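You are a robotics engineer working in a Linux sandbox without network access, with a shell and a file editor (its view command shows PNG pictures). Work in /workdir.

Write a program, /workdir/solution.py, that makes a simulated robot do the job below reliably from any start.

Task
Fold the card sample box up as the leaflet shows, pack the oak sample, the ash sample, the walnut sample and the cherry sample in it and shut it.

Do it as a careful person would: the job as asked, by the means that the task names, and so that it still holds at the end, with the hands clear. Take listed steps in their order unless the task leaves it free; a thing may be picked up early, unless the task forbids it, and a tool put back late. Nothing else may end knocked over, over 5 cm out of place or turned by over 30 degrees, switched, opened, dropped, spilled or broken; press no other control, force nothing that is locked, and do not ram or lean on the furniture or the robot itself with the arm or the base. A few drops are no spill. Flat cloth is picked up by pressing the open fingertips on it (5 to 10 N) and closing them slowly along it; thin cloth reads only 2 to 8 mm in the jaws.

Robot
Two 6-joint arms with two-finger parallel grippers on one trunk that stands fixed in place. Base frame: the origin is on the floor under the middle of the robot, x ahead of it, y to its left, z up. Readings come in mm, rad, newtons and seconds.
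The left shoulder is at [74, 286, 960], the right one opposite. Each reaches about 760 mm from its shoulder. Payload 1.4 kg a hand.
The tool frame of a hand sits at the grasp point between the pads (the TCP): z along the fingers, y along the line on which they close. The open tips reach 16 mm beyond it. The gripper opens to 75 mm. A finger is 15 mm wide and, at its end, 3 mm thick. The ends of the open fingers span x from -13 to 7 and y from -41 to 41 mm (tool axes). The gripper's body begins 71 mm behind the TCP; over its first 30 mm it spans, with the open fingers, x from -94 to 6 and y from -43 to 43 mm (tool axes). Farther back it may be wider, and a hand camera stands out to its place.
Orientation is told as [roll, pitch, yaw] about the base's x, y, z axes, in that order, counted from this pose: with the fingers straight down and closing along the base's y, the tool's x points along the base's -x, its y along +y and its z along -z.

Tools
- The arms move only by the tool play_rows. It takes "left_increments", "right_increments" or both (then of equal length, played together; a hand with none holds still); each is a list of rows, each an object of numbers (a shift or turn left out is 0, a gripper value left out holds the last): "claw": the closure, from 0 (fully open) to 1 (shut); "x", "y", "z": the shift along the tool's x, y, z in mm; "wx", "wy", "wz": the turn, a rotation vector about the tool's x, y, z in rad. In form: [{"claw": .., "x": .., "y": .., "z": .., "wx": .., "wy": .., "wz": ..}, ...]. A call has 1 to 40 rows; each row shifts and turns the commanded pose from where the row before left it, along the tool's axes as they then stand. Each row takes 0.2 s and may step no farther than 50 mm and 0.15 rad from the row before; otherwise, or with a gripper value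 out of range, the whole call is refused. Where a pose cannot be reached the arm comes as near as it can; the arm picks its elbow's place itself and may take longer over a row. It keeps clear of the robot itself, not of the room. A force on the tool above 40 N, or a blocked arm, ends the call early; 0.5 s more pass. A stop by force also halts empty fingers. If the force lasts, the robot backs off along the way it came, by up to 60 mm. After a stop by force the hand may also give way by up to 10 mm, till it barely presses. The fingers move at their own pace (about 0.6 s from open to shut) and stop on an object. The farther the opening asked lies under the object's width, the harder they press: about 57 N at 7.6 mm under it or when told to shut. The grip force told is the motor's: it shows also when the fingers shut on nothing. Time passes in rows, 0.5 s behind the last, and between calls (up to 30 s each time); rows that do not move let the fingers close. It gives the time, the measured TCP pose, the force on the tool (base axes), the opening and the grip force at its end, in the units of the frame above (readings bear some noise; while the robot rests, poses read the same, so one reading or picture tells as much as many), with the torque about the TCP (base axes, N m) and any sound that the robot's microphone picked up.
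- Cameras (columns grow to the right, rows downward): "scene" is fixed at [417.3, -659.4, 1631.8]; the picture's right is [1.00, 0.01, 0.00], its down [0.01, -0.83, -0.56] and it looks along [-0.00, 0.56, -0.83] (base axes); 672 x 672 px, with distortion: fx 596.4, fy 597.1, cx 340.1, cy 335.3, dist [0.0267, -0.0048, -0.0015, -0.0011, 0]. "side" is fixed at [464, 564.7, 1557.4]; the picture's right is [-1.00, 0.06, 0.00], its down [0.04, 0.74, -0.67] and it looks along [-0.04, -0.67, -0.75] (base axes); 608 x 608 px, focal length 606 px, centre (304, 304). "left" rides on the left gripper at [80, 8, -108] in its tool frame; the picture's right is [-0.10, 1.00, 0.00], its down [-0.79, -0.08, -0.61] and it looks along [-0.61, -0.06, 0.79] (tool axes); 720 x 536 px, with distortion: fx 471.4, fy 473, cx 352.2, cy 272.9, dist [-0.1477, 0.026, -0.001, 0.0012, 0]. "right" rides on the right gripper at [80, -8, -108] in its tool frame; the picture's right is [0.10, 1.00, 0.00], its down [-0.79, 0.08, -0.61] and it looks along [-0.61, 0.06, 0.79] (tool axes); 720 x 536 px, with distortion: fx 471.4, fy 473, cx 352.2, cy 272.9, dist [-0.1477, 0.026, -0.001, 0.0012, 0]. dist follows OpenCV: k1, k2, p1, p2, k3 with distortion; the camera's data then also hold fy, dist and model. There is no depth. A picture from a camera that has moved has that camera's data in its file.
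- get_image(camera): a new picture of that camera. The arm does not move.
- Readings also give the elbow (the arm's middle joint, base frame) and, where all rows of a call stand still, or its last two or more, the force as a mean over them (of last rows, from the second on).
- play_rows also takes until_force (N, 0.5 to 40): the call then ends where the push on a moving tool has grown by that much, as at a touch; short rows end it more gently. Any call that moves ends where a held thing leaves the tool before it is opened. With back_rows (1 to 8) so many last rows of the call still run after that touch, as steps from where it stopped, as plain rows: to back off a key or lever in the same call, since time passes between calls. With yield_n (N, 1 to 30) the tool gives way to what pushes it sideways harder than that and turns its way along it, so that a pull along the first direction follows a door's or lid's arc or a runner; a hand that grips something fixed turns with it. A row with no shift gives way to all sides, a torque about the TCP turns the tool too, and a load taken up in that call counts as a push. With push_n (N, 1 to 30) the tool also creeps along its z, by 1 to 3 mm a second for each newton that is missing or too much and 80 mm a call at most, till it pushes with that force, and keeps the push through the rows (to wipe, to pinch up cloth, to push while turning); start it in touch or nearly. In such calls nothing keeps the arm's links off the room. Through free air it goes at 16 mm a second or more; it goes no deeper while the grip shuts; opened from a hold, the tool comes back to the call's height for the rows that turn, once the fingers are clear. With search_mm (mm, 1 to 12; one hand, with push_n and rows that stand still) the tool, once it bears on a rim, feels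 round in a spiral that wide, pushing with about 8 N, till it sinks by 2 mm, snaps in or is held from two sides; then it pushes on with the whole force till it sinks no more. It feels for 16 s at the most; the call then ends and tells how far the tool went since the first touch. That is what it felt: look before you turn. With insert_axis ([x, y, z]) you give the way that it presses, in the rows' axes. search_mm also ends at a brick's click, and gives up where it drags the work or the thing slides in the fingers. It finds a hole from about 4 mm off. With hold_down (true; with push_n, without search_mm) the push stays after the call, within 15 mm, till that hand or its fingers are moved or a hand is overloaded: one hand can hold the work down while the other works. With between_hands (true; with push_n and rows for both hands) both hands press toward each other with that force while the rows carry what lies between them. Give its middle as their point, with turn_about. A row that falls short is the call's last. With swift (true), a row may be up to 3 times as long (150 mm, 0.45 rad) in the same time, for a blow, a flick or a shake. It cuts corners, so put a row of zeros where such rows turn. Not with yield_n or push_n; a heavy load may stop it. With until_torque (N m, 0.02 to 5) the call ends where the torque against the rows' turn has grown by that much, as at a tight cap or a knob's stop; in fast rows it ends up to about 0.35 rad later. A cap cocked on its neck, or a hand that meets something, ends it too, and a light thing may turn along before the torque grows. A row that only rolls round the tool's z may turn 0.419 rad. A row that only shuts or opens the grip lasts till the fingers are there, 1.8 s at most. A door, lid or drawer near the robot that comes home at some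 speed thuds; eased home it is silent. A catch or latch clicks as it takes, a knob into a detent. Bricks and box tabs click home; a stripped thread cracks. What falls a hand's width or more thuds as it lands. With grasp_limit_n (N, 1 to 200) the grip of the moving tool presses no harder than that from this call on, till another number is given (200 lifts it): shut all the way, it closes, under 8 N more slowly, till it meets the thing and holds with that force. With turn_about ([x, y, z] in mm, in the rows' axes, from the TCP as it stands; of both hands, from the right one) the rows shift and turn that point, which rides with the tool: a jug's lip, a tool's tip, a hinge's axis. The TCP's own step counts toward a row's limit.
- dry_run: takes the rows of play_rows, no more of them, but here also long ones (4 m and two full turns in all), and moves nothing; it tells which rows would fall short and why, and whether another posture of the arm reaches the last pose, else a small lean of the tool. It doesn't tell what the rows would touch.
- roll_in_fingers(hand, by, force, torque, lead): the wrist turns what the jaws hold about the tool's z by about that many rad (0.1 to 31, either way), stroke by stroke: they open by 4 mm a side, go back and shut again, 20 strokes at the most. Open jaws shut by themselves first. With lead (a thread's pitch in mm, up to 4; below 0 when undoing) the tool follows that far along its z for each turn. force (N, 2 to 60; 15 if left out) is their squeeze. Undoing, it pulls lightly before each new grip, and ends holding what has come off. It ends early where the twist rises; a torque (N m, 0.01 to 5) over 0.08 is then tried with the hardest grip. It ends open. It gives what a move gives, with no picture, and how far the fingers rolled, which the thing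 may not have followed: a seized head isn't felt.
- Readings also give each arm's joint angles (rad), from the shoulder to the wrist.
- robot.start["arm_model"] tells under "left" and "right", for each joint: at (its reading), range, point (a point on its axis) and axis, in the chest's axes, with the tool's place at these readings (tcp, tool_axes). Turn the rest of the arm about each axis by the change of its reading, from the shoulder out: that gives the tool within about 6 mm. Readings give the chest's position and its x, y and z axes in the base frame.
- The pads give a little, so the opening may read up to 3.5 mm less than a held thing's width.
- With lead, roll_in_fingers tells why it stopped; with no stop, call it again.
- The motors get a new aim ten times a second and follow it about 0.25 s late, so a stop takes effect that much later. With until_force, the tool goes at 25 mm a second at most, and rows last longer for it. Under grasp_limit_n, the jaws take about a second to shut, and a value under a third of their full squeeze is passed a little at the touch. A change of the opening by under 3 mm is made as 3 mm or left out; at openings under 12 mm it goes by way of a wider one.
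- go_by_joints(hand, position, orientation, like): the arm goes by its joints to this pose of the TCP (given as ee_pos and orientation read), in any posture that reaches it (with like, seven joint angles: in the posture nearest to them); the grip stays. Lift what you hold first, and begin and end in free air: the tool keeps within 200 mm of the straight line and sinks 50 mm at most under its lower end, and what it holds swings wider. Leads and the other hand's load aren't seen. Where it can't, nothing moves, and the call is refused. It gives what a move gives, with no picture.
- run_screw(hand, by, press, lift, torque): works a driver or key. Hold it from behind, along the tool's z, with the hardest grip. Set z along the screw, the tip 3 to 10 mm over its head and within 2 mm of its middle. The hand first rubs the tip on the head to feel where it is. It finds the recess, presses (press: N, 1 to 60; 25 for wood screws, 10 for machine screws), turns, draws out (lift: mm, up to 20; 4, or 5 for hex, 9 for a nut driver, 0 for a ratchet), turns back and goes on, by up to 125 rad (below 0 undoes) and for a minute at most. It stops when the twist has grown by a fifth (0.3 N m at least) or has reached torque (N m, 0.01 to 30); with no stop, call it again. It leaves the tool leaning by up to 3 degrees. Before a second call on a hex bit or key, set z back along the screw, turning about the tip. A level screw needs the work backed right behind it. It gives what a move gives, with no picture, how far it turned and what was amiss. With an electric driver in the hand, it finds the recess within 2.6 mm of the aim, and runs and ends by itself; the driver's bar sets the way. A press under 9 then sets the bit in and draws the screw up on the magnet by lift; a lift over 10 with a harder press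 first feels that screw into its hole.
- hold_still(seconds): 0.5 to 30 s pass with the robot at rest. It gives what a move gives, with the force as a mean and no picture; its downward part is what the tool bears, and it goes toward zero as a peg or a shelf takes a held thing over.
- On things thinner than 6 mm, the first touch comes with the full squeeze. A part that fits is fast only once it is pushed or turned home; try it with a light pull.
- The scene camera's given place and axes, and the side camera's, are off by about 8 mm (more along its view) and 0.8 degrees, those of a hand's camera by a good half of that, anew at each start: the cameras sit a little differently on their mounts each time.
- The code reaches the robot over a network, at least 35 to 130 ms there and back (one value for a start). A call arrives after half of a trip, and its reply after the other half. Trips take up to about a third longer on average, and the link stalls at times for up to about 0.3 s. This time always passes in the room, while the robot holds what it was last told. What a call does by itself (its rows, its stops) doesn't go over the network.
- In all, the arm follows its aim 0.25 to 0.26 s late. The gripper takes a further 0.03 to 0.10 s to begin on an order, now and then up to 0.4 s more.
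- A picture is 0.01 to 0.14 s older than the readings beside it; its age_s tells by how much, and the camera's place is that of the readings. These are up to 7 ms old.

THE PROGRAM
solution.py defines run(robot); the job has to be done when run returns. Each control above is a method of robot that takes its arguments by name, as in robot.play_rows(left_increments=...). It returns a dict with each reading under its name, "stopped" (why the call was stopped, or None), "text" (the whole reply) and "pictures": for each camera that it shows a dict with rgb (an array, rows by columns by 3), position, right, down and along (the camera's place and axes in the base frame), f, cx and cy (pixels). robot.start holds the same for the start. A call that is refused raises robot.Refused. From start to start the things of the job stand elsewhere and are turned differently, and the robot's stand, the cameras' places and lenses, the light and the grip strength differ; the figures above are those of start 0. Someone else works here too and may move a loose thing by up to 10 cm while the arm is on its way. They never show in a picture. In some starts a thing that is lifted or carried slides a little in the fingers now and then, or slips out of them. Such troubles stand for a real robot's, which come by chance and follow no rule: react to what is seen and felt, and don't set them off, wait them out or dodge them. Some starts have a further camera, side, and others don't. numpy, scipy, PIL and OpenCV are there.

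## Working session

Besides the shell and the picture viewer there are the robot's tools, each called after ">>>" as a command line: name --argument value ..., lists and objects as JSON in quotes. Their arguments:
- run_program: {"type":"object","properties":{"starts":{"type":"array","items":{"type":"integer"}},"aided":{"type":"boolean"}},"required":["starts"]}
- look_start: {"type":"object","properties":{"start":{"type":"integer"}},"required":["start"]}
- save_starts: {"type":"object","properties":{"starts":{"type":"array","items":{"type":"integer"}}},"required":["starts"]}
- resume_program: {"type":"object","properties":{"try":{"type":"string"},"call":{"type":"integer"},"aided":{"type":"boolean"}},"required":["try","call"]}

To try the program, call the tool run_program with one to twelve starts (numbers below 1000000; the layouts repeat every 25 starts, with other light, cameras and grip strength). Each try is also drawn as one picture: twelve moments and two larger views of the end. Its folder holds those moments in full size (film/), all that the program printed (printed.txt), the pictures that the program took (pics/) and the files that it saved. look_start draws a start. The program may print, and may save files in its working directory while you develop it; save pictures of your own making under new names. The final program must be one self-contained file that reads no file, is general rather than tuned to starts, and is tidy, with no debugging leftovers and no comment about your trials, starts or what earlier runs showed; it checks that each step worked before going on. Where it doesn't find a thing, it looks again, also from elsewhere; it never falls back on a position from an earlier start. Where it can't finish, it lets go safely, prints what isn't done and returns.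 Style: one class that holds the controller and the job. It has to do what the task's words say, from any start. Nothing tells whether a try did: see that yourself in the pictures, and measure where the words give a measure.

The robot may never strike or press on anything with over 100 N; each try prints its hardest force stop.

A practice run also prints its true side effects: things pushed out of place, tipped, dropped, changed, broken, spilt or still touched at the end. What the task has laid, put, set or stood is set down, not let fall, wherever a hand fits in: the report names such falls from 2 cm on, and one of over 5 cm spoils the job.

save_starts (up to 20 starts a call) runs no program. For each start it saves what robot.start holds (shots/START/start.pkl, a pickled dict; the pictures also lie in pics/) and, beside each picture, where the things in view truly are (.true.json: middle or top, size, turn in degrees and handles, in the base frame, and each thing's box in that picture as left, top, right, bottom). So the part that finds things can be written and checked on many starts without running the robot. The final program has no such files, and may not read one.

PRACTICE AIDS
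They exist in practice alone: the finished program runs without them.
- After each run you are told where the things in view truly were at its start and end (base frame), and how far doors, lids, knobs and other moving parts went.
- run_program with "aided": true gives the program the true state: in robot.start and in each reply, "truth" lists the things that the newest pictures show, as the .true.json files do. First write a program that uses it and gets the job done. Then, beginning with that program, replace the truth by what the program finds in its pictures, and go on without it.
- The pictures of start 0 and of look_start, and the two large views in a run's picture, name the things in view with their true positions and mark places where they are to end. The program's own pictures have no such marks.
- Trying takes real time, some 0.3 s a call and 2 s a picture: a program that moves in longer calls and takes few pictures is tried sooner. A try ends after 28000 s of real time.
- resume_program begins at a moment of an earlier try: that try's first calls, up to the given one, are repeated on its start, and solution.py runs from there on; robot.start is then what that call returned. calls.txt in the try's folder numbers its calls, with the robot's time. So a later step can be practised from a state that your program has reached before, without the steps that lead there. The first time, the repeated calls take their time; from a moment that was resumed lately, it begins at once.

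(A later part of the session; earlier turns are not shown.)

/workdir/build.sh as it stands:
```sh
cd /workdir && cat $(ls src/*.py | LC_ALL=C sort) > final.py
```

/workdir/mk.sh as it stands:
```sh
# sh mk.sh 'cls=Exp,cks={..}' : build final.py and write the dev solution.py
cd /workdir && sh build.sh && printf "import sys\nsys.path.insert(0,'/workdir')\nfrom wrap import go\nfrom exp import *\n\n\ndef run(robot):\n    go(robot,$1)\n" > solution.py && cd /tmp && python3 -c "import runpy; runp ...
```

```bash
cd /workdir && cat src/8_fold.py
```

```text
    # ------------------------------------------------------------------ sliding the box

    def toward_home(self, part):
        change = self.home - self.place
        return self.place + part * np.r_[change[:2], wrap(change[2])]

    def fingertip(self, hand, point, force=ZERO, free=()):
        """The shut fingers on a point of the base frame, leaning outward as far as the reach demands."""
        outward = (point - self.arms[hand].points[0]) * (1, 1, 0)
        lean = np.clip((size(outward) - 370) / 4.5, 0, 40)
        return Way(tool_pose(point, unit(outward) * sin(lean) - UP * cos(lean), -outward), 0, force, TIP, free)

    def pin_point(self, hand, panel_points):
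        """The first of these points that lies flat on the table and within reach, here and at the working place."""
        frames = panel_frames(self.angles)
        for name, u, v in panel_points:
            ends = [carry(self.box_frame(place), (u, v, CARD)) for place in (self.place, self.home)]
            if frames[name][2, 2] > cos(5) and all(
                    end[0] > self.table_edge + 25 and self.reaches(hand, self.fingertip(hand, end)) for end in ends):
                return np.array([u, v, CARD])
        raise RuntimeError(f'the {hand} hand cannot pin the box')

    def slide(self, _):
        """Pin the box near both ends with the fingertips and draw it toward its working place."""
        points = {self.front: self.pin_point(self.front, PINS[0]), self.rear: self.pin_point(self.rear, PINS[1])}

        def pin(hand, part, height=0, push=0, pull=0):
            start, point, end = (carry(self.box_frame(self.toward_home(share)), points[hand]) for share in (0, part, 1))
            return self.fingertip(hand, point + height * UP, pull * unit(end - start) - push * UP, [UP] if push else [])

        for hand in points:
            self.travel(hand, pin(hand, 0, 70))
        self.move({hand: pin(hand, 0, 8) for hand in points})
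        self.move({hand: pin(hand, 0, 0, 4) for hand in points}, pace=GENTLY)
        self.move({hand: pin(hand, 0, 0, 10) for hand in points})
        for hand, point in points.items():
            point[:2] = carry(invert(self.box_frame()) @ self.true_pose(hand), TIP)[:2]
        self.servo({hand: [pin(hand, part, 0, 10, 4) for part in np.linspace(0, 1, 4)] for hand in points},
                   step=10, settle=5)
        self.move({hand: [pin(hand, 1, 0, 10), pin(hand, 1), pin(hand, 1, 70)] for hand in points}, step=15)
        self.place = self.toward_home(1)

    def bring_home(self, tolerance=(14, 30, 6), flap=None):
        """Slide the box to its working place if it is off by more than this (x, y, heading), or the flap lies badly."""
        def there():
            return (abs(self.toward_home(1) - self.place) < tolerance).all() and (not flap or self.lies_well(flap))

        self.step('sliding the box to its working place', there, self.slide, self.look, tries=7)

    def lies_well(self, flap):
        """Whether a flap's crease lies on the table, and its rim well on or well off it."""
        hinge, outward, length, _ = FLAPS[flap]
        crease, rim = carry(self.box_frame(), np.r_[hinge, 0] + np.outer((0, length), outward))[:, 0] - self.table_edge
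        return crease > 12 and not -7 < rim < 13

    # ------------------------------------------------------------------ folding

    def hold(self, hand, stance, force):
        """Pin the box to the table with the shut fingers at (u, v, lean along u, lean along v, camera side)."""
        def pin(height, push=0):
            return self.stance(*stance[:2], CARD + height, *stance[2:], gap=0, force=-push * UP, free=[UP] if push else [])

        self.travel(hand, pin(80))
        self.move({hand: pin(8)})
        self.move({hand: [pin(0, 3), pin(0, force)]}, pace=GENTLY)
        way = pin(0, force)
        way.pose[:3, 3] += carry(self.true_pose(hand), TIP) - tip_of(way)
        self.holder, self.held = hand, way
        self.arms[hand].way = way

    def let_go(self, hand):
        """Take the working hand away, and then the one that holds the box."""
        self.retire(hand)
        self.move({self.holder: [raised(self.held), raised(self.held, 80)]})
        self.holder = None

    def push(self, hand, ways, **options):
        """Work along the way points while the holding hand leans against the push."""
        counter = [self.held._replace(force=self.held.force - 0.8 * way.force * (1, 1, 0)) for way in ways]
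        self.servo({hand: ways, self.holder: counter}, blind=self.holder, **options)

    def pinch(self, hand, name, top=44):
        """Break a crease with one hand: one tip bears on the crease, the other pad lifts the edge."""
        hinge, outward, length, side = FLAPS[name]
        behind, wide = 2, length + 12

        def jaws(angle, gap=None, push=0, order=None, height=0, share=1):
            span = np.array([behind + length * cos(angle), length * sin(angle) - CARD])
            way = self.way(np.r_[hinge, CARD + height] - behind * outward, outward * span[1] - UP * span[0], side,
                           gap or size(span), -push * UP, -outward)
            return way._replace(gap=order, at=way.at * (1, share, 1))

        self.travel(hand, jaws(0, wide, 0, wide, 60))
        self.move({hand: jaws(0, wide, 0, wide, 14)}, grasp_limit_n=200)
        self.servo({hand: jaws(0, wide, 0, wide, 8)}, settle=2)
        self.move({hand: [jaws(0, wide, 1, height=-2, share=0), jaws(0, wide, 8, share=0)]}, pace=GENTLY)
        self.move({hand: jaws(0, wide, 25, share=0.65)}, pace=8)
        self.move({hand: [jaws(0, None, 25, 0, share=0.65)] * 6}, grasp_limit_n=19)
        for angle in np.linspace(0, top, top // 6 + 1)[1:]:
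            self.move({hand: jaws(angle, None, 25)}, turn=0.03)
            if self.read_gap(hand) < length - 9:
                break
        self.move({hand: [jaws(angle, None, 25, wide)] + [jaws(angle, wide, 25, wide)] * 2
                   + [jaws(angle, wide, 0, wide), jaws(angle, wide, 0, wide, 30), jaws(0, wide, 0, wide, 90)]})

    def fold(self, hand, name, along, top, tilt=0, last_force=8):
        """Take a raised edge on the outer pad of the open jaws and push it over to the angle `top`."""
        hinge, outward, length, side = FLAPS[name]
        hinge, rest = np.r_[hinge, CARD / 2] + along * V, self.angles[name]

        def radial(angle):
            return outward * cos(angle) + UP * sin(angle)

        def overlap(angle):
            return length * np.interp(angle, [40, 75, 130, 165], [0.24, 0.36, 0.34, 0.24])

        def pad(point, angle, force=ZERO, free=()):
            lean, down = np.interp(angle, [20, 90], [tilt / 3, tilt]), radial(-95.5)
            return self.way(np.r_[point[:2], max(point[2], 3)], down * cos(lean) - side * sin(lean),
                            side * cos(lean) + down * sin(lean), 75, force, outward, free)

        def on_edge(angle, clearance=0):
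            return hinge + length * radial(angle) - 1.5 * radial(angle + 90) - overlap(angle) * UP + clearance * outward

        def on_face(angle, clearance):
            return hinge + (length - overlap(angle)) * radial(angle) - clearance * radial(angle + 90)

        def pushing(angle):
            strain = np.clip((angle - rest) / rest, 0, 1) if rest > 30 else 1
            if angle < 83:
                lift, inward = np.interp(angle, [20, 45], [1.5, 0]), np.interp(angle, [45, 70], [6, 3.5])
                return pad(on_edge(angle), angle, strain * (lift * UP - inward * outward), [outward] if angle < 55 else [])
            force = np.interp(angle, [135, 150], [4, last_force]) * radial(angle + 90)
            return pad(on_face(angle, np.interp(angle, [100, 170], [1.5, 2])), angle, strain * force)

        start = np.clip(rest - 4, 16, 80)
        self.travel(hand, raised(pad(on_edge(start, 9), start), 40))
        self.move({hand: raised(pad(on_edge(start, 9), start), 8)})
        self.servo({hand: pad(on_edge(start, 8), start)})
        self.push(hand, [pushing(angle) for angle in np.linspace(start, top, int((top - start) / 8) + 1)], step=9)
        back = [pad(on_face(angle, 4), 90) for angle in np.linspace(top - 20, min(105, 0.57 * top + 12), 3)]
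        clear = pad(hinge + outward * (22 + max(0, length * cos(top / 2) - 10)) + UP * (length - 6), 90)
        self.move({hand: back + [clear, raised(clear, 25)]})
        self.let_go(hand)

    def touch(self, name, angles, point, lean, force=0, clearance=0):
        """The shut fingers against the outer face of a panel, their tip at this point of it."""
        panel = panel_frames(angles)[name]
        way = self.stance(*carry(panel, (*point, 0)), *lean, gap=0, force=force * panel[:3, 2])
        panel = self.box_frame() @ panel
        edges = carry(invert(panel) @ way.pose, FINGER_EDGES)
        outline = np.float32(PANELS[name].outline)
        facing = [cv2.pointPolygonTest(outline, (float(u), float(v)), True) > -1 for u, v, _ in edges]
        way.pose[:3, 3] -= (edges[facing, 2].max() + clearance) * panel[:3, 2]
        return way

    def fold_side(self, sign, top):
        self.hold(self.rear, (-42, 20, 0.12, -0.92, 135) if sign > 0 else (20, 55, 0.29, -0.7, 198), 19)
        self.fold(self.front, SIDES[sign] + ' side', 0 if sign > 0 else -6, top, -29 * sign)

    def hold_for_ears(self, end):
        """Hold the base from the other end; give the hand that works at this one."""
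        if end == 'back':
            self.hold(self.front, (-10, -46, 0.16, 0.43, 226), 12)
            return self.rear
        self.hold(self.rear, (4, 42, 0.11, -0.45, 172), 12)
        return self.front

    def fold_ear(self, sign, end, top):
        side, ear = f'{SIDES[sign]} side', f'{SIDES[sign]} {end} ear'
        point, start = (119 * sign, 113 if end == 'back' else -113), min(self.angles[ear], 75)

        def finger(angle, force=0, clearance=0):
            angles = {side: np.interp(angle, [110, 150], [self.angles[side], min(self.angles[side], 79)]), ear: angle}
            return self.touch(ear, angles, point, EAR_LEANS[ear], force, clearance)

        hand, first = self.hold_for_ears(end), finger(start - 8, 0, 4)
        self.travel(hand, raised(first, 60))
        self.move({hand: raised(first, 25)})
        self.servo({hand: first}, step=13)
        angles = np.linspace(start + 5, top, int((top - start) / 14) + 1)
        self.push(hand, [finger(angle, min(1, (angle - start) / 30)) for angle in angles], step=12)
        last = finger(65, 0, 4)
        self.move({hand: [finger(angle, 0, 2) for angle in np.linspace(top - 20, 70, 4)] + [last, raised(last, 55)]})
        self.let_go(hand)

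    def right_side(self, sign, top):
        """Push a side that the ears have tilted outward upright again."""
        side, start = SIDES[sign] + ' side', self.angles[SIDES[sign] + ' side']

        def finger(angle, force=0):
            return self.touch(side, {side: angle}, (127 * sign, -45), EAR_LEANS[SIDES[sign] + ' front ear'], force)

        hand = self.hold_for_ears('front')
        self.travel(hand, raised(finger(start - 11), 55))
        self.move({hand: raised(finger(start - 11), 25)})
        self.servo({hand: finger(start - 11)}, step=13, settle=0)
        self.push(hand, [finger(start), finger(top, 2)])
        self.move({hand: [finger(75), raised(finger(75), 55)]})
        self.let_go(hand)

    def rolled(self):
        return sum(self.angles[name] for name in ROLL)

    def roll_angles(self, total, totals, walls):
        """How a total bend is shared by the front wall, its top and the inner wall."""
        wall = np.interp(total, totals, walls)
        top = max(self.angles['wall top'], np.interp(total, [22, 56, 160, 210, 240], [0, 7, 9, 16, 22]))
        return dict(zip(ROLL, (wall, top, total - wall - top)))

    def hook(self, u, angles, lean, gap, force):
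        """The open jaws astride the front wall, the inner tip on the inner wall."""
        panel = panel_frames(angles)['inner wall']
        return self.way(carry(panel, (u, -162, 0)), V * sin(lean) - UP * cos(lean), -U, gap, force * panel[:3, 2], V)

    def raise_front(self, _):
        """Get under the inner wall's edge and carry it up and over; the front wall rises behind it."""
        def angles(total):
            return self.roll_angles(total, [22, 65, 108, 155, 180], [0, 22, 58, 87, 91])

        hand, lean = self.front, V * sin(40) - UP * cos(40)
        _, v, z = carry(panel_frames(self.angles)['inner wall'], (0, -177.4, 0))
        outside, under = (self.way((0, v + shift, max(4, z - 14)), lean, gap=0) for shift in (-10, 3))
        lifting = [self.touch('inner wall', angles(total), (0, -167), (0, np.interp(total, [60, 110], [0.84, 0.58]), 180), 1.5)
                   for total in (45, 60, 75, 90, 100) if total > self.rolled()]
        rolling = [self.hook(0, angles(total), np.interp(total, [110, 180, 210, 240], [30, 27, 15, 0]),
                             np.interp(total, [100, 120, 180, 210, 240], [20, 46, 44, 39, 28]), 2)
                   for total in range(110, 221, 10)]
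        self.hold(self.rear, (-10, 50, 0.11, -0.6, 172), 14)
        self.travel(hand, raised(outside, 70))
        self.move({hand: raised(outside, 12)}, grasp_limit_n=200)
        self.servo({hand: outside})
        self.push(hand, [under] + [at_least(way, TABLE + 4)._replace(force=way.force) for way in lifting] + rolling,
                  step=12, settle=0, limit=4)
        self.move({hand: [raised(way) for way in rolling[:-8:-2]] + [raised(rolling[-7], 50)]})
        self.let_go(hand)

    def lock_front(self):
        """Roll the inner wall in, lay the palm on the fold, and work the jaws until the tabs drop into their slots."""
        hand, u, start, wall = self.front, -68, min(self.rolled(), 160), min(self.angles['front wall'], 80)

        def hooking(total, force=0):
            angles = self.roll_angles(total, [start - 14, start, 180, 210], [wall - 13, wall, 86, 89])
            lean, panels = np.interp(total, [180, 210, 240], [30, 17, 3]), panel_frames(angles)
            span = carry(panels['inner wall'], (u, -163, 0)) - carry(panels['front wall'], (u, -100, -1))
            normal = panels['front wall'][:3, 2]
            gap = np.clip(span @ normal / ((V * cos(lean) + UP * sin(lean)) @ normal), 12, 69)
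            return self.hook(u, angles, lean, gap + np.interp(total, [150, 180], [6, 0]), force)

        def palm(tilt, v, z, gap, push=0):
            way = self.way((u, v, z), -UP * cos(tilt) - U * sin(tilt), gap=gap)
            return Way(way.pose, gap, -push * UP, PALM, [UP]) if push else way

        def work(gap, push):
            self.move({hand: [palm(29, -73.2 + (gap - 9) / 3.5, 24 if push else 30, gap, push)] * 4})

        if self.angles['front wall'] < 80:
            self.clicks = 0
        self.hold(self.rear, (-10, 50, 0.11, -0.6, 172), 14)
        self.travel(hand, raised(hooking(start - 14), 40))
        self.move({hand: hooking(start - 14)}, grasp_limit_n=200)
        self.push(hand, [hooking(total, np.interp(total, [130, 180], [1, 4])) for total in np.linspace(start - 4, 230, 11)],
                  step=12, settle=0, limit=6)
        self.push(hand, [palm(12, -67, 30, 26), palm(22, -67, 28, 26), palm(29, -67, 26, 26)], limit=6)
        work(16, 0)
        for cycle in range(10):
            work(5, 24 if self.read_gap(hand) < 15.5 and cycle % 4 else 0)
            if self.clicks > 1:
                break
            work(13 + 2 * (cycle % 2), 24)
        work(3, 24)
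        work(17, 28)
        self.move({hand: [palm(29, -73, 24, 40, 24)] * 3 + [palm(29, -73, 26, 40), palm(20, -73, 80, 40)]})
        self.let_go(hand)

    def fold_wing(self, sign, top):
        self.hold(self.front, (-33, 147, 0.17, 0.4, 137) if sign > 0 else (45, 172, 0.35, 0.71, 189), 21)
        self.fold(self.rear, SIDES[sign] + ' wing', 24, top, 29, 4.5)

    def fold_flap(self, top):
        self.hold(self.front, (0, 20, 0.1, 0.3, 180), 17)
        self.fold(self.rear, 'flap', 0, top)

    def break_back(self, attempt):
        """Take the flap in the jaws and swing the lid up, pulling it straight, so that only the back wall's crease gives."""
        hand, start, top = self.rear, self.angles['back wall'], min(60 + 4 * attempt, 72)

        def jaws(angle, gap=None, force=0, out=13):
            lid, flap = (np.interp(angle, [start, 60], ends)
                         for ends in ((self.angles['lid'], 0), (self.angles['flap'] + 3, 35)))
            panel = panel_frames({'back wall': angle, 'lid': lid, 'flap': flap})['flap']
            radial = V * cos(angle) + UP * sin(angle)
            return self.way(carry(panel, (0, 267.6 + out, CARD / 2)), -panel[:3, 1], gap=gap,
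                            force=force * (6 * radial + np.cross(U, radial)), free=[radial] if force else [])

        self.hold(self.front, (0, 14, 0.1, 0.53, 180), 16)
        self.travel(hand, jaws(start, 26, 0, 85))
        self.move({hand: jaws(start, 26, 0, 50)})
        self.servo({hand: jaws(start, 26)}, step=13)
        self.move({hand: [jaws(start, 0)] * 4}, grasp_limit_n=14)
        self.push(hand, [jaws(angle, None, min(1, 0.3 + (angle - start) / 25)) for angle in np.linspace(start + 6, top, 8)],
                  step=16, settle=0, limit=4)
        self.move({hand: [jaws(angle) for angle in (50, 40, 30, 20)] + [jaws(20, 30)] * 3 + [jaws(20, 30, 0, 70)]})
        self.let_go(hand)

    def raise_back(self, attempt):
        """Push the lid up from under the flap's fold until the back wall stands, and ease it back."""
        hand, start, top = self.rear, max(6, self.angles['back wall'] - 4), min(91 + 3 * attempt, 100)

        def finger(angle, force=0):
            lean = np.interp(angle, [20, 60], [45, 35])
            fold = carry(panel_frames({'back wall': angle, 'lid': self.angles['lid']})['lid'], (0, 268.5, 0))
            return self.finger_back(fold, -lean, 15, force * (UP * sin(lean) - V * cos(lean)), -1)

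        self.hold(self.front, (0, 14, 0.1, 0.53, 180), 14)
        self.travel(hand, self.shifted(finger(start), 35, 110))
        self.move({hand: self.shifted(finger(start), 25, 12)}, grasp_limit_n=200)
        self.servo({hand: self.shifted(finger(start), 8, 0)}, step=13)
        self.push(hand, [finger(angle, 0.8) for angle in np.linspace(start, top, 11)], step=18, settle=0, limit=4)
        last = finger(30)
        self.move({hand: [finger(angle) for angle in range(80, 29, -10)] + [self.shifted(last, 25, 0), self.shifted(last, 35, 90)]})
        self.let_go(hand)

    # ------------------------------------------------------------------ shutting

    def finger_back(self, point, lean, depth, force=ZERO, facing=1):
        """The shut fingers leaning along v, their back (toward the lid or away) on this point, `depth` from the tip."""
        way = self.way(point, V * sin(lean) - UP * cos(lean), gap=0, force=force)
        at = TIP + (0, facing * np.sign(way.pose[:3, 1] @ heading(self.place[2])) * thickness(depth), -depth)
        return way._replace(pose=way.pose @ frame(origin=TIP - at), at=at)

    def on_lid(self, total, force=0, forward=0):
        """The open jaws behind the lid: one finger's back pushes it, the other keeps the back wall from leaning out."""
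        wall = min(90, total - self.angles['lid'])
        lean = np.interp(total - wall, [0, 68, 90], [35, 32, 26])
        reach = np.interp(total, [30, 60, 90, 120, 135, 158, 180], [128, 118, 105, 86, 70, 58, 60])
        lid = self.posed(self.place, {'back wall': wall, 'lid': total - wall})['lid']
        pose, toward_lid = self.way(ZERO, -V * sin(lean) - UP * cos(lean)).pose, heading(self.place[2])
        depths, gap = np.arange(64.0), np.interp(total, [154, 158, 170, 180], [75, 69, 69, 75])
        back = TIP - np.outer(depths, UP) - np.outer(gap / 2 + thickness(depths), V) * np.sign(pose[:3, 1] @ toward_lid)
        pose[:3, 3] += carry(lid, (0, 124.5 + reach, 0)) - carry(pose, back[0])
        local = carry(invert(lid) @ pose, back)
        contact = np.argmax(np.where(local[:, 1] < 268.5, local[:, 2], -99))
        pose[:3, 3] -= local[contact, 2] * lid[:3, 2]
        return Way(pose, gap, force * lid[:3, 2] - forward * toward_lid, back[contact])

    def shut(self, _):
        """Lower the lid against a stop, bend the flap in by its edge, guide it past the front wall and press."""
        front, rear, start = self.front, self.rear, self.angles['back wall'] + self.angles['lid'] - 5

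        def stop(v, z):
            return self.way((0, v, z), (0, 1, -1), gap=0)

        def on_flap(angle, force=0, clearance=0):
            edge = carry(panel_frames({'back wall': 90, 'lid': 68, 'flap': angle})['flap'], (0, 308.3, 0))
            return self.finger_back(edge - clearance * V, np.interp(angle, [70, 110], [6, 24]), 11,
                                    force * (V - UP * np.interp(angle, [50, 90], [0.35, 0])))

        self.travel(front, stop(-101, 90))
        self.move({front: stop(-86, 30)}, grasp_limit_n=200)
        self.servo({front: stop(-80, 30)})
        self.travel(rear, self.shifted(self.on_lid(start), 90, 80))
        self.move({rear: [self.shifted(self.on_lid(start), distance, 0) for distance in (70, 15)]}, grasp_limit_n=200)
        self.servo({rear: [self.on_lid(total, 1) for total in (*np.linspace(start, 154, 10), 158)]},
                   step=16, settle=1, limit=4)
        self.move({front: [stop(-125, 35), on_flap(50, 0, 30), on_flap(50, 0, 12)]})
        self.servo({front: on_flap(50, 0, 7)})
        bends = [(50, 1), (60, 2), (72, 2.5), (85, 3), (100, 3), (112, 3)]
        self.servo({front: [on_flap(*bend) for bend in bends], rear: [self.on_lid(158, 1.5, force) for _, force in bends]},
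                   step=5, settle=0, limit=4)
        self.servo({front: self.finger_back((0, -57, 51), 28, 0, 3 * V),
                    rear: [self.on_lid(total, force, 3) for total, force in ((162, 5), (166, 7), (170, 8))]},
                   step=3, settle=0, limit=4)
        self.move({front: [self.finger_back((0, v, z), 30, 0) for v, z in ((-70, 60), (-100, 75), (-160, 120))],
                   rear: self.on_lid(170, 5)})
        self.servo({rear: [self.on_lid(175, 7), self.on_lid(180, 10)]}, settle=0, limit=4)
        self.move({rear: [self.on_lid(180, 18)] * 2})
        self.move({rear: [self.shifted(self.on_lid(180), *shift) for shift in ((0, 0), (8, 10), (30, 90))]})
```

```bash
cd /workdir && cat > mo.py <<'E'
import sys,cv2,numpy as np,glob
# python3 mo.py RUN:START/cam/a-b ... : montage of a run's pictures (index into the camera's list)
ims=[]
for a in sys.argv[1:]:
    rs,cam,rng=a.split('/'); r,s=rs.split(':')
    fs=sorted(glob.glob('runs/%03d_start%s/pics/*_%s.png'%(int(r),s,cam)),key=lambda f:int(f.split('/')[-1].split('_')[0]))
    i,j=rng.split(':'); 
    for f in fs[int(i):(int(j) if j else None)]:
        im=cv2.imread(f)
        if cam=='scene': im=im[170:470,130:530]
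        im=cv2.resize(im,(480,360)); cv2.putText(im,s+' '+f.split('/')[-1][:-4],(5,20),0,.6,(0,0,255),2); ims.append(im)
n=3 if len(ims)<=9 else 4
while len(ims)%n: ims.append(ims[0]*0)
cv2.imwrite('v/a.png',np.vstack([np.hstack(ims[i:i+n]) for i in range(0,len(ims),n)]))
E
python3 mo.py 65:27/right/-6: 65:27/left/-3:; grep -c . runs/065_start27/calls.txt; ls runs/065_start27/pics | grep scene.png | tr '\n' ' '
```

```text
684
000_scene.png 006_scene.png 010_scene.png 049_scene.png 053_scene.png 057_scene.png 086_scene.png 125_scene.png 144_scene.png 147_scene.png 195_scene.png 199_scene.png 225_scene.png 245_scene.png 268_scene.png 310_scene.png 355_scene.png 392_scene.png 420_scene.png 461_scene.png 498_scene.png 532_scene.png 561_scene.png 581_scene.png 601_scene.png 625_scene.png 653_scene.png 690_scene.png 726_scene.png 
```

View /workdir/v/a.png

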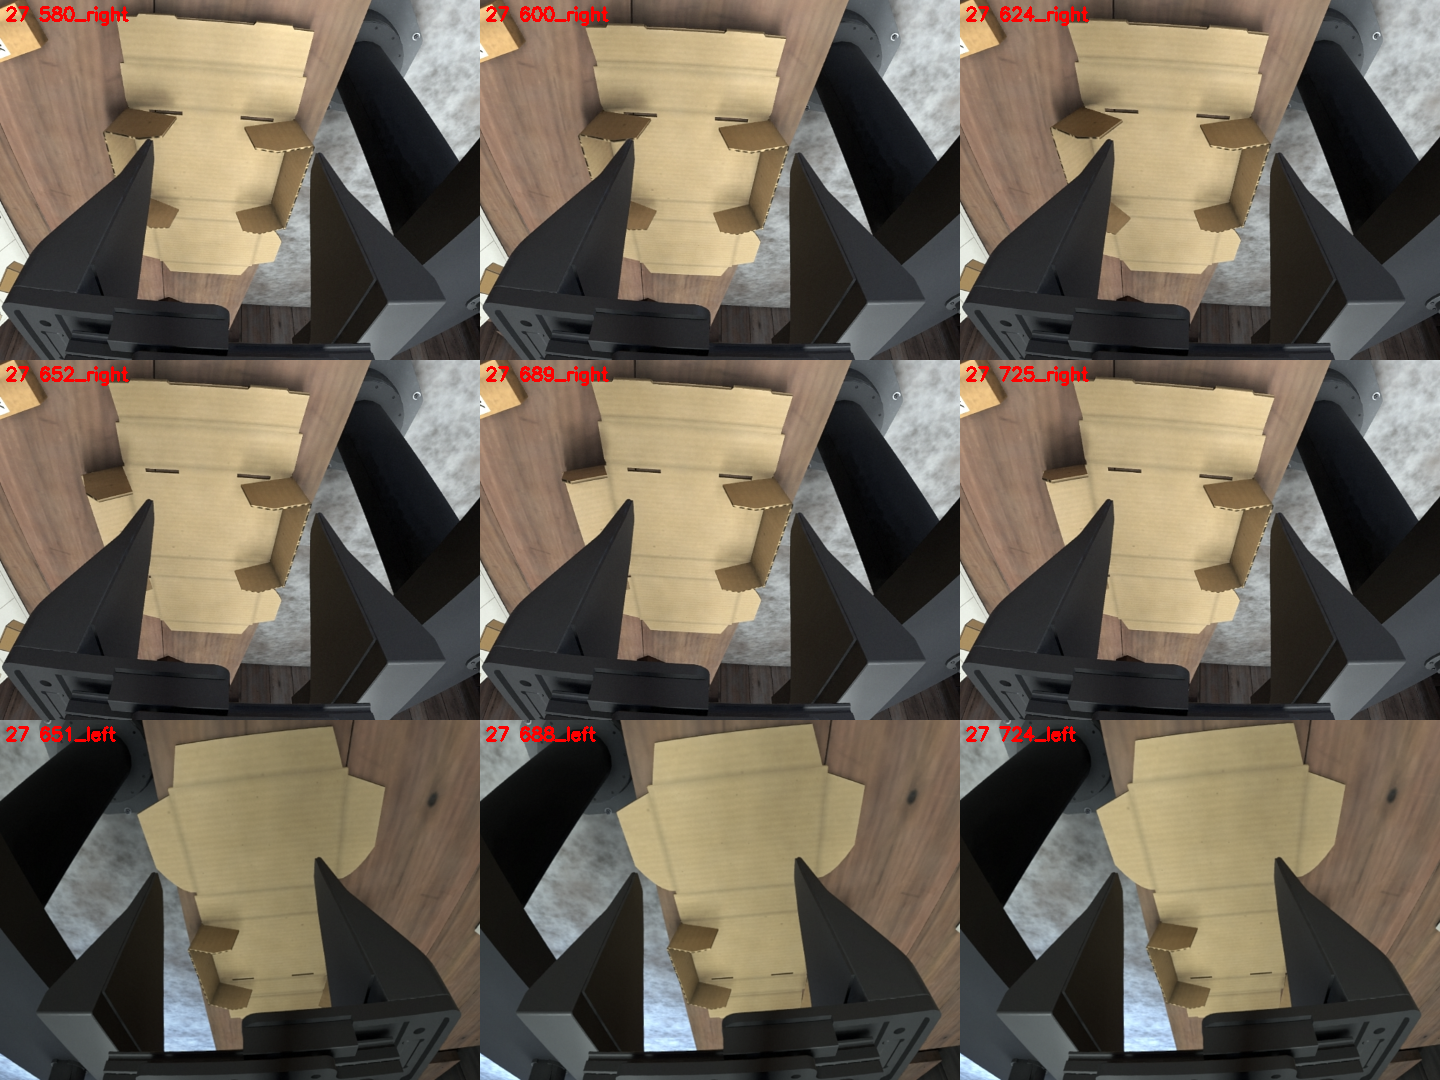

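```bash
cd /workdir && python3 mo.py 65:30/left/-8: 65:31/right/-8:
```

```text
(no output)
```

View /workdir/v/a.png

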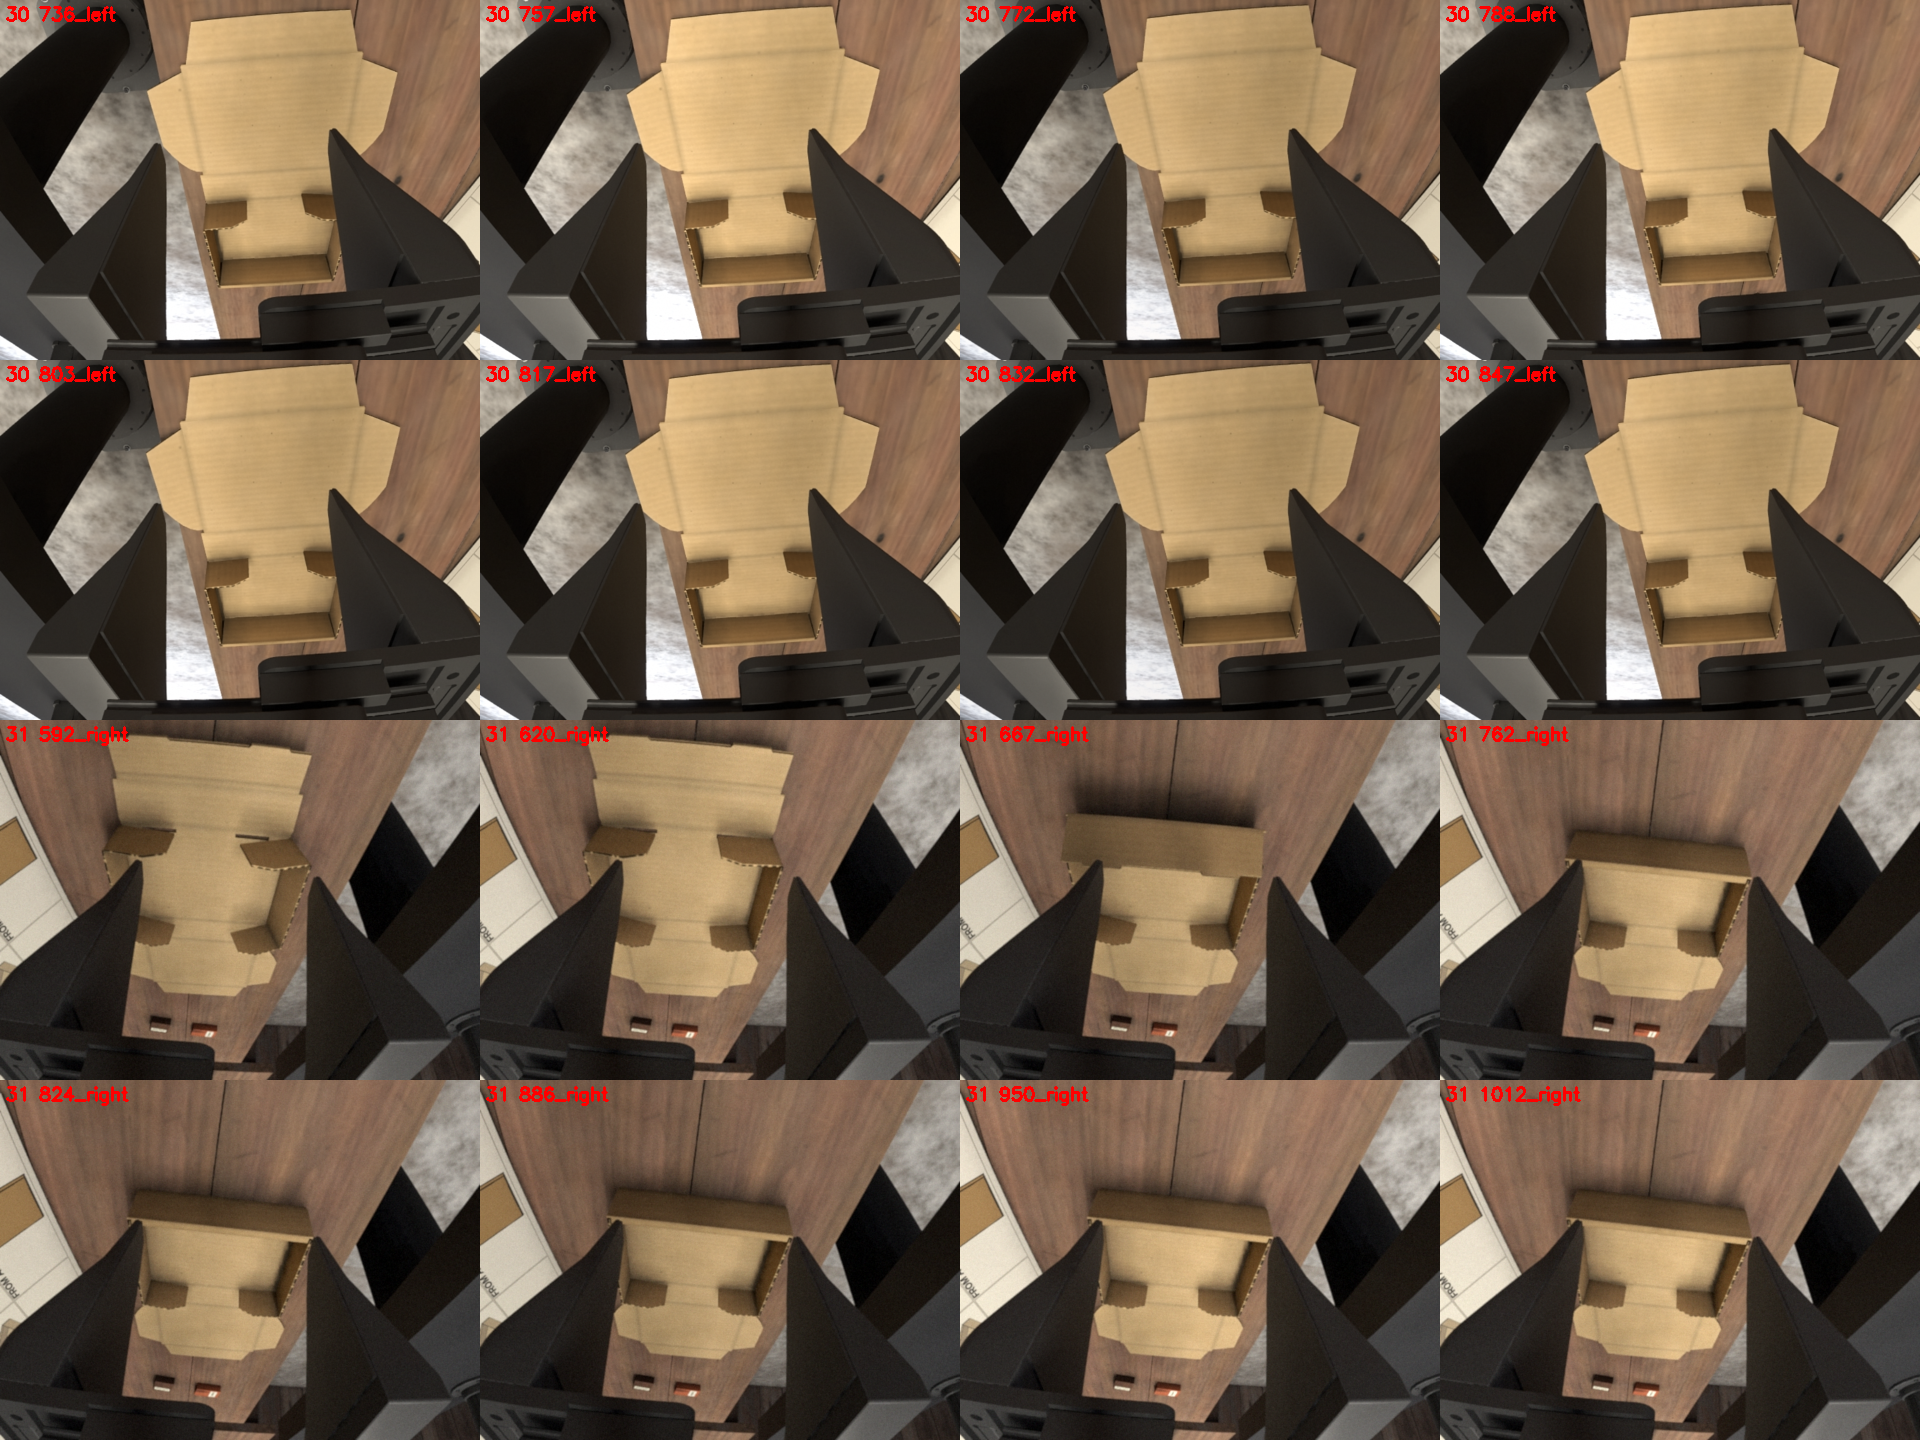

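```bash
cd /workdir && cp final.py final_065.py && sh mk.sh 'vision=True'
```

```text
ok
```

>>> run_program --starts '[27,30,31,0,9,10,11,13,14,15,16,17]' --aided true

```text
start 27: the program ran to its end; ended at 1123 s after 600 calls; force stops 0; side effects: none; picture: runs/066_start27/film.png
truly, at the start (base frame, mm): card sample box middle [457.0, -10.0, 741.0], turned 10.0 degrees; oak sample middle [637.0, -257.0, 748.0], turned 111.0 degrees; card sample box inside top [457.0, -9.0, 743.0], turned 10.0 degrees; ash sample middle [428.0, -258.0, 748.0], turned 161.0 degrees; walnut sample middle [479.0, 378.0, 748.0], turned 49.0 degrees; cherry sample middle [379.0, 437.0, 748.0], turned 38.0 degrees; card sample box left lid wing middle [319.0, 168.0, 741.0], turned to 0.0 degrees (shut 90.0, open 0.0); card sample box lid middle [423.0, 183.0, 741.0], turned to 0.0 degrees (shut 90.0, open 0.0); card sample box lid flap middle [407.0, 273.0, 741.0], turned to 0.0 degrees (shut 90.0, open 0.0); card sample box left back ear middle [326.0, 68.0, 741.0], turned to 0.0 degrees (shut 90.0, open 0.0); card sample box back wall middle [440.0, 89.0, 741.0], turned to -0.0 degrees (shut 90.0, open 0.0); card sample box right lid wing middle [526.0, 204.0, 741.0], turned to 0.0 degrees (shut 90.0, open 0.0); card sample box right back ear middle [553.0, 109.0, 741.0], turned to 0.0 degrees (shut 90.0, open 0.0); card sample box left side middle [343.0, -30.0, 741.0], turned to 0.0 degrees (shut 90.0, open 0.0); card sample box right side middle [571.0, 10.0, 741.0], turned to 0.0 degrees (shut 90.0, open 0.0); card sample box left front ear middle [362.0, -131.0, 741.0], turned to -0.0 degrees (shut 90.0, open 0.0)
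truly, at the end (base frame, mm): card sample box middle [424.0, -109.0, 742.0], turned 1.0 degrees; oak sample middle [637.0, -257.0, 748.0], turned 111.0 degrees; card sample box inside top [424.0, -107.0, 743.0], turned 1.0 degrees; ash sample middle [422.0, -387.0, 748.0], turned 166.0 degrees; walnut sample middle [479.0, 378.0, 748.0], turned 49.0 degrees; cherry sample middle [379.0, 437.0, 748.0], turned 38.0 degrees; card sample box lid flap middle [419.0, 178.0, 741.0], turned to 0.0 degrees (shut 90.0, open 0.0); card sample box inner wall middle [427.0, -264.0, 742.0], turned to 0.1 degrees (shut 90.0, open 0.0); card sample box wall top middle [427.0, -237.0, 742.0], turned to -0.1 degrees (shut 90.0, open 0.0); card sample box front wall middle [426.0, -210.0, 742.0], turned to 0.0 degrees (shut 90.0, open 0.0); card sample box lid middle [421.0, 87.0, 742.0], turned to -0.0 degrees (shut 90.0, open 0.0); card sample box left front ear middle [320.0, -212.0, 762.0], turned to -16.7 degrees (shut 90.0, open 0.0); card sample box left lid wing middle [315.0, 88.0, 742.0], turned to 0.1 degrees (shut 90.0, open 0.0); card sample box right front ear middle [540.0, -210.0, 751.0], turned to 1.7 degrees (shut 90.0, open 0.0); card sample box right lid wing middle [526.0, 92.0, 742.0], turned to 0.0 degrees (shut 90.0, open 0.0); card sample box left side middle [327.0, -111.0, 765.0], turned to 74.8 degrees (shut 90.0, open 0.0)
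truly, parts that move: card sample box left lid wing turns from 90 (shut) to 0 (open) degrees: 0 at the start, 0 to 0.1 on the way, 0.1 at the end; card sample box lid turns from 90 (shut) to 0 (open) degrees: 0 at the start, -0.1 to 1.9 on the way, -0 at the end; card sample box lid flap turns from 90 (shut) to 0 (open) degrees: 0 at the start, 0 to 0 on the way, 0 at the end; card sample box left back ear turns from 90 (shut) to 0 (open) degrees: 0 at the start, -35.4 to 166.7 on the way, 95.6 at the end; card sample box back wall turns from 90 (shut) to 0 (open) degrees: -0 at the start, -2.5 to 0.2 on the way, -0 at the end; card sample box right lid wing turns from 90 (shut) to 0 (open) degrees: 0 at the start, 0 to 0 on the way, 0 at the end; card sample box right back ear turns from 90 (shut) to 0 (open) degrees: 0 at the start, -18.2 to 151.1 on the way, 78.2 at the end; card sample box left side turns from 90 (shut) to 0 (open) degrees: 0 at the start, 0 to 148.8 on the way, 74.8 at the end
folding the far front ear in

start 30: the program ran to its end; ended at 2699 s after 1458 calls; force stops 0; side effects: none; picture: runs/066_start30/film.png
truly, at the start (base frame, mm): card sample box middle [461.0, -126.0, 741.0], turned -27.0 degrees; oak sample middle [586.0, -474.0, 748.0], turned 112.0 degrees; card sample box inside top [462.0, -125.0, 743.0], turned -27.0 degrees; ash sample middle [533.0, -375.0, 748.0], turned 38.0 degrees; walnut sample middle [405.0, 203.0, 748.0], turned 171.0 degrees; cherry sample middle [630.0, 284.0, 748.0], turned -57.0 degrees; card sample box left back ear middle [403.0, 15.0, 741.0], turned to 0.0 degrees (shut 90.0, open 0.0); card sample box left side middle [358.0, -74.0, 741.0], turned to 0.0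 degrees (shut 90.0, open 0.0); card sample box left lid wing middle [457.0, 99.0, 741.0], turned to 0.0 degrees (shut 90.0, open 0.0); card sample box left front ear middle [312.0, -166.0, 741.0], turned to -0.0 degrees (shut 90.0, open 0.0); card sample box wall top middle [404.0, -241.0, 741.0], turned to -0.0 degrees (shut 90.0, open 0.0); card sample box inner wall middle [392.0, -265.0, 741.0], turned to 0.0 degrees (shut 90.0, open 0.0); card sample box front wall middle [416.0, -216.0, 741.0], turned to -0.0 degrees (shut 90.0, open 0.0); card sample box back wall middle [507.0, -36.0, 741.0], turned to -0.0 degrees (shut 90.0, open 0.0); card sample box lid middle [550.0, 49.0, 741.0], turned to 0.0 degrees (shut 90.0, open 0.0); card sample box right front ear middle [518.0, -270.0, 741.0], turned to -0.0 degrees (shut 90.0, open 0.0)
truly, at the end (base frame, mm): card sample box middle [433.0, -113.0, 741.0], turned 4.0 degrees; oak sample middle [473.0, -134.0, 751.0], turned 94.0 degrees; card sample box inside top [433.0, -111.0, 743.0], turned 4.0 degrees; ash sample middle [398.0, -142.0, 751.0], turned 95.0 degrees; walnut sample middle [420.0, 390.0, 748.0], turned -166.0 degrees; cherry sample middle [376.0, 300.0, 748.0], turned -89.0 degrees; card sample box wall top middle [439.0, -186.0, 790.0], turned to 88.1 degrees (shut 90.0, open 0.0); card sample box front wall middle [439.0, -190.0, 766.0], turned to 89.4 degrees (shut 90.0, open 0.0); card sample box inner wall middle [438.0, -183.0, 766.0], turned to 91.0 degrees (shut 90.0, open 0.0); card sample box lid flap middle [438.0, -178.0, 764.0], turned to 85.1 degrees (shut 90.0, open 0.0); card sample box lid middle [433.0, -106.0, 787.0], turned to 94.6 degrees (shut 90.0, open 0.0); card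 sample box left lid wing middle [348.0, -115.0, 768.0], turned to 97.2 degrees (shut 90.0, open 0.0); card sample box left side middle [342.0, -120.0, 766.0], turned to 89.7 degrees (shut 90.0, open 0.0); card sample box right lid wing middle [518.0, -102.0, 768.0], turned to 95.7 degrees (shut 90.0, open 0.0); card sample box right side middle [524.0, -106.0, 766.0], turned to 89.7 degrees (shut 90.0, open 0.0); card sample box back wall middle [427.0, -36.0, 766.0], turned to 87.6 degrees (shut 90.0, open 0.0)
truly, parts that move: card sample box left back ear turns from 90 (shut) to 0 (open) degrees: 0 at the start, -41.4 to 162.8 on the way, 89.5 at the end; card sample box left side turns from 90 (shut) to 0 (open) degrees: 0 at the start, 0 to 150.7 on the way, 89.7 at the end; card sample box left lid wing turns from 90 (shut) to 0 (open) degrees: 0 at the start, 0 to 170.9 on the way, 97.2 at the end; card sample box left front ear turns from 90 (shut) to 0 (open) degrees: -0 at the start, -41.5 to 161.3 on the way, 89.6 at the end; card sample box wall top turns from 90 (shut) to 0 (open) degrees: -0 at the start, -0.4 to 88.8 on the way, 88.1 at the end; card sample box inner wall turns from 90 (shut) to 0 (open) degrees: 0 at the start, 0 to 132.3 on the way, 91 at the end; card sample box front wall turns from 90 (shut) to 0 (open) degrees: -0 at the start, -0.1 to 90.6 on the way, 89.4 at the end; card sample box back wall turns from 90 (shut) to 0 (open) degrees: -0 at the start, -0.1 to 90.6 on the way, 87.6 at the end
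shutting the box

start 31: the program ran to its end; ended at 1696 s after 914 calls; force stops 0; side effects: none; picture: runs/066_start31/film.png
truly, at the start (base frame, mm): card sample box middle [391.0, -31.0, 741.0], turned -6.0 degrees; oak sample middle [589.0, -332.0, 748.0], turned 140.0 degrees; card sample box inside top [391.0, -29.0, 743.0], turned -6.0 degrees; ash sample middle [398.0, -295.0, 748.0], turned 46.0 degrees; walnut sample middle [460.0, 360.0, 748.0], turned 170.0 degrees; cherry sample middle [354.0, 374.0, 748.0], turned -96.0 degrees; card sample box left front ear middle [265.0, -120.0, 741.0], turned to -0.0 degrees (shut 90.0, open 0.0); card sample box left lid wing middle [307.0, 179.0, 741.0], turned to 0.0 degrees (shut 90.0, open 0.0); card sample box left back ear middle [287.0, 81.0, 741.0], turned to 0.0 degrees (shut 90.0, open 0.0); card sample box left side middle [276.0, -18.0, 741.0], turned to 0.0 degrees (shut 90.0, open 0.0); card sample box lid middle [412.0, 165.0, 741.0], turned to 0.0 degrees (shut 90.0, open 0.0); card sample box front wall middle [380.0, -131.0, 741.0], turned to -0.0 degrees (shut 90.0, open 0.0); card sample box wall top middle [377.0, -158.0, 741.0], turned to -0.0 degrees (shut 90.0, open 0.0); card sample box back wall middle [401.0, 70.0, 741.0], turned to -0.0 degrees (shut 90.0, open 0.0); card sample box inner wall middle [375.0, -185.0, 741.0], turned to 0.0 degrees (shut 90.0, open 0.0); card sample box lid flap middle [421.0, 255.0, 741.0], turned to 0.0 degrees (shut 90.0, open 0.0)
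truly, at the end (base frame, mm): card sample box middle [395.0, -115.0, 742.0], turned 3.0 degrees; oak sample middle [589.0, -332.0, 748.0], turned 140.0 degrees; card sample box inside top [395.0, -113.0, 743.0], turned 3.0 degrees; ash sample middle [421.0, -391.0, 748.0], turned 75.0 degrees; walnut sample middle [460.0, 360.0, 748.0], turned 170.0 degrees; cherry sample middle [354.0, 374.0, 748.0], turned -96.0 degrees; card sample box wall top middle [399.0, -188.0, 790.0], turned to 90.4 degrees (shut 90.0, open 0.0); card sample box lid flap middle [377.0, 172.0, 741.0], turned to 0.0 degrees (shut 90.0, open 0.0); card sample box front wall middle [400.0, -191.0, 766.0], turned to 89.4 degrees (shut 90.0, open 0.0); card sample box inner wall middle [399.0, -184.0, 766.0], turned to 88.7 degrees (shut 90.0, open 0.0); card sample box left front ear middle [337.0, -192.0, 766.0], turned to 89.6 degrees (shut 90.0, open 0.0); card sample box right front ear middle [462.0, -184.0, 766.0], turned to 89.6 degrees (shut 90.0, open 0.0); card sample box lid middle [383.0, 81.0, 741.0], turned to -0.0 degrees (shut 90.0, open 0.0); card sample box left lid wing middle [278.0, 78.0, 742.0], turned to 0.0 degrees (shut 90.0, open 0.0); card sample box right lid wing middle [488.0, 91.0, 742.0], turned to 0.0 degrees (shut 90.0, open 0.0); card sample box left side middle [303.0, -120.0, 766.0], turned to 89.5 degrees (shut 90.0, open 0.0)
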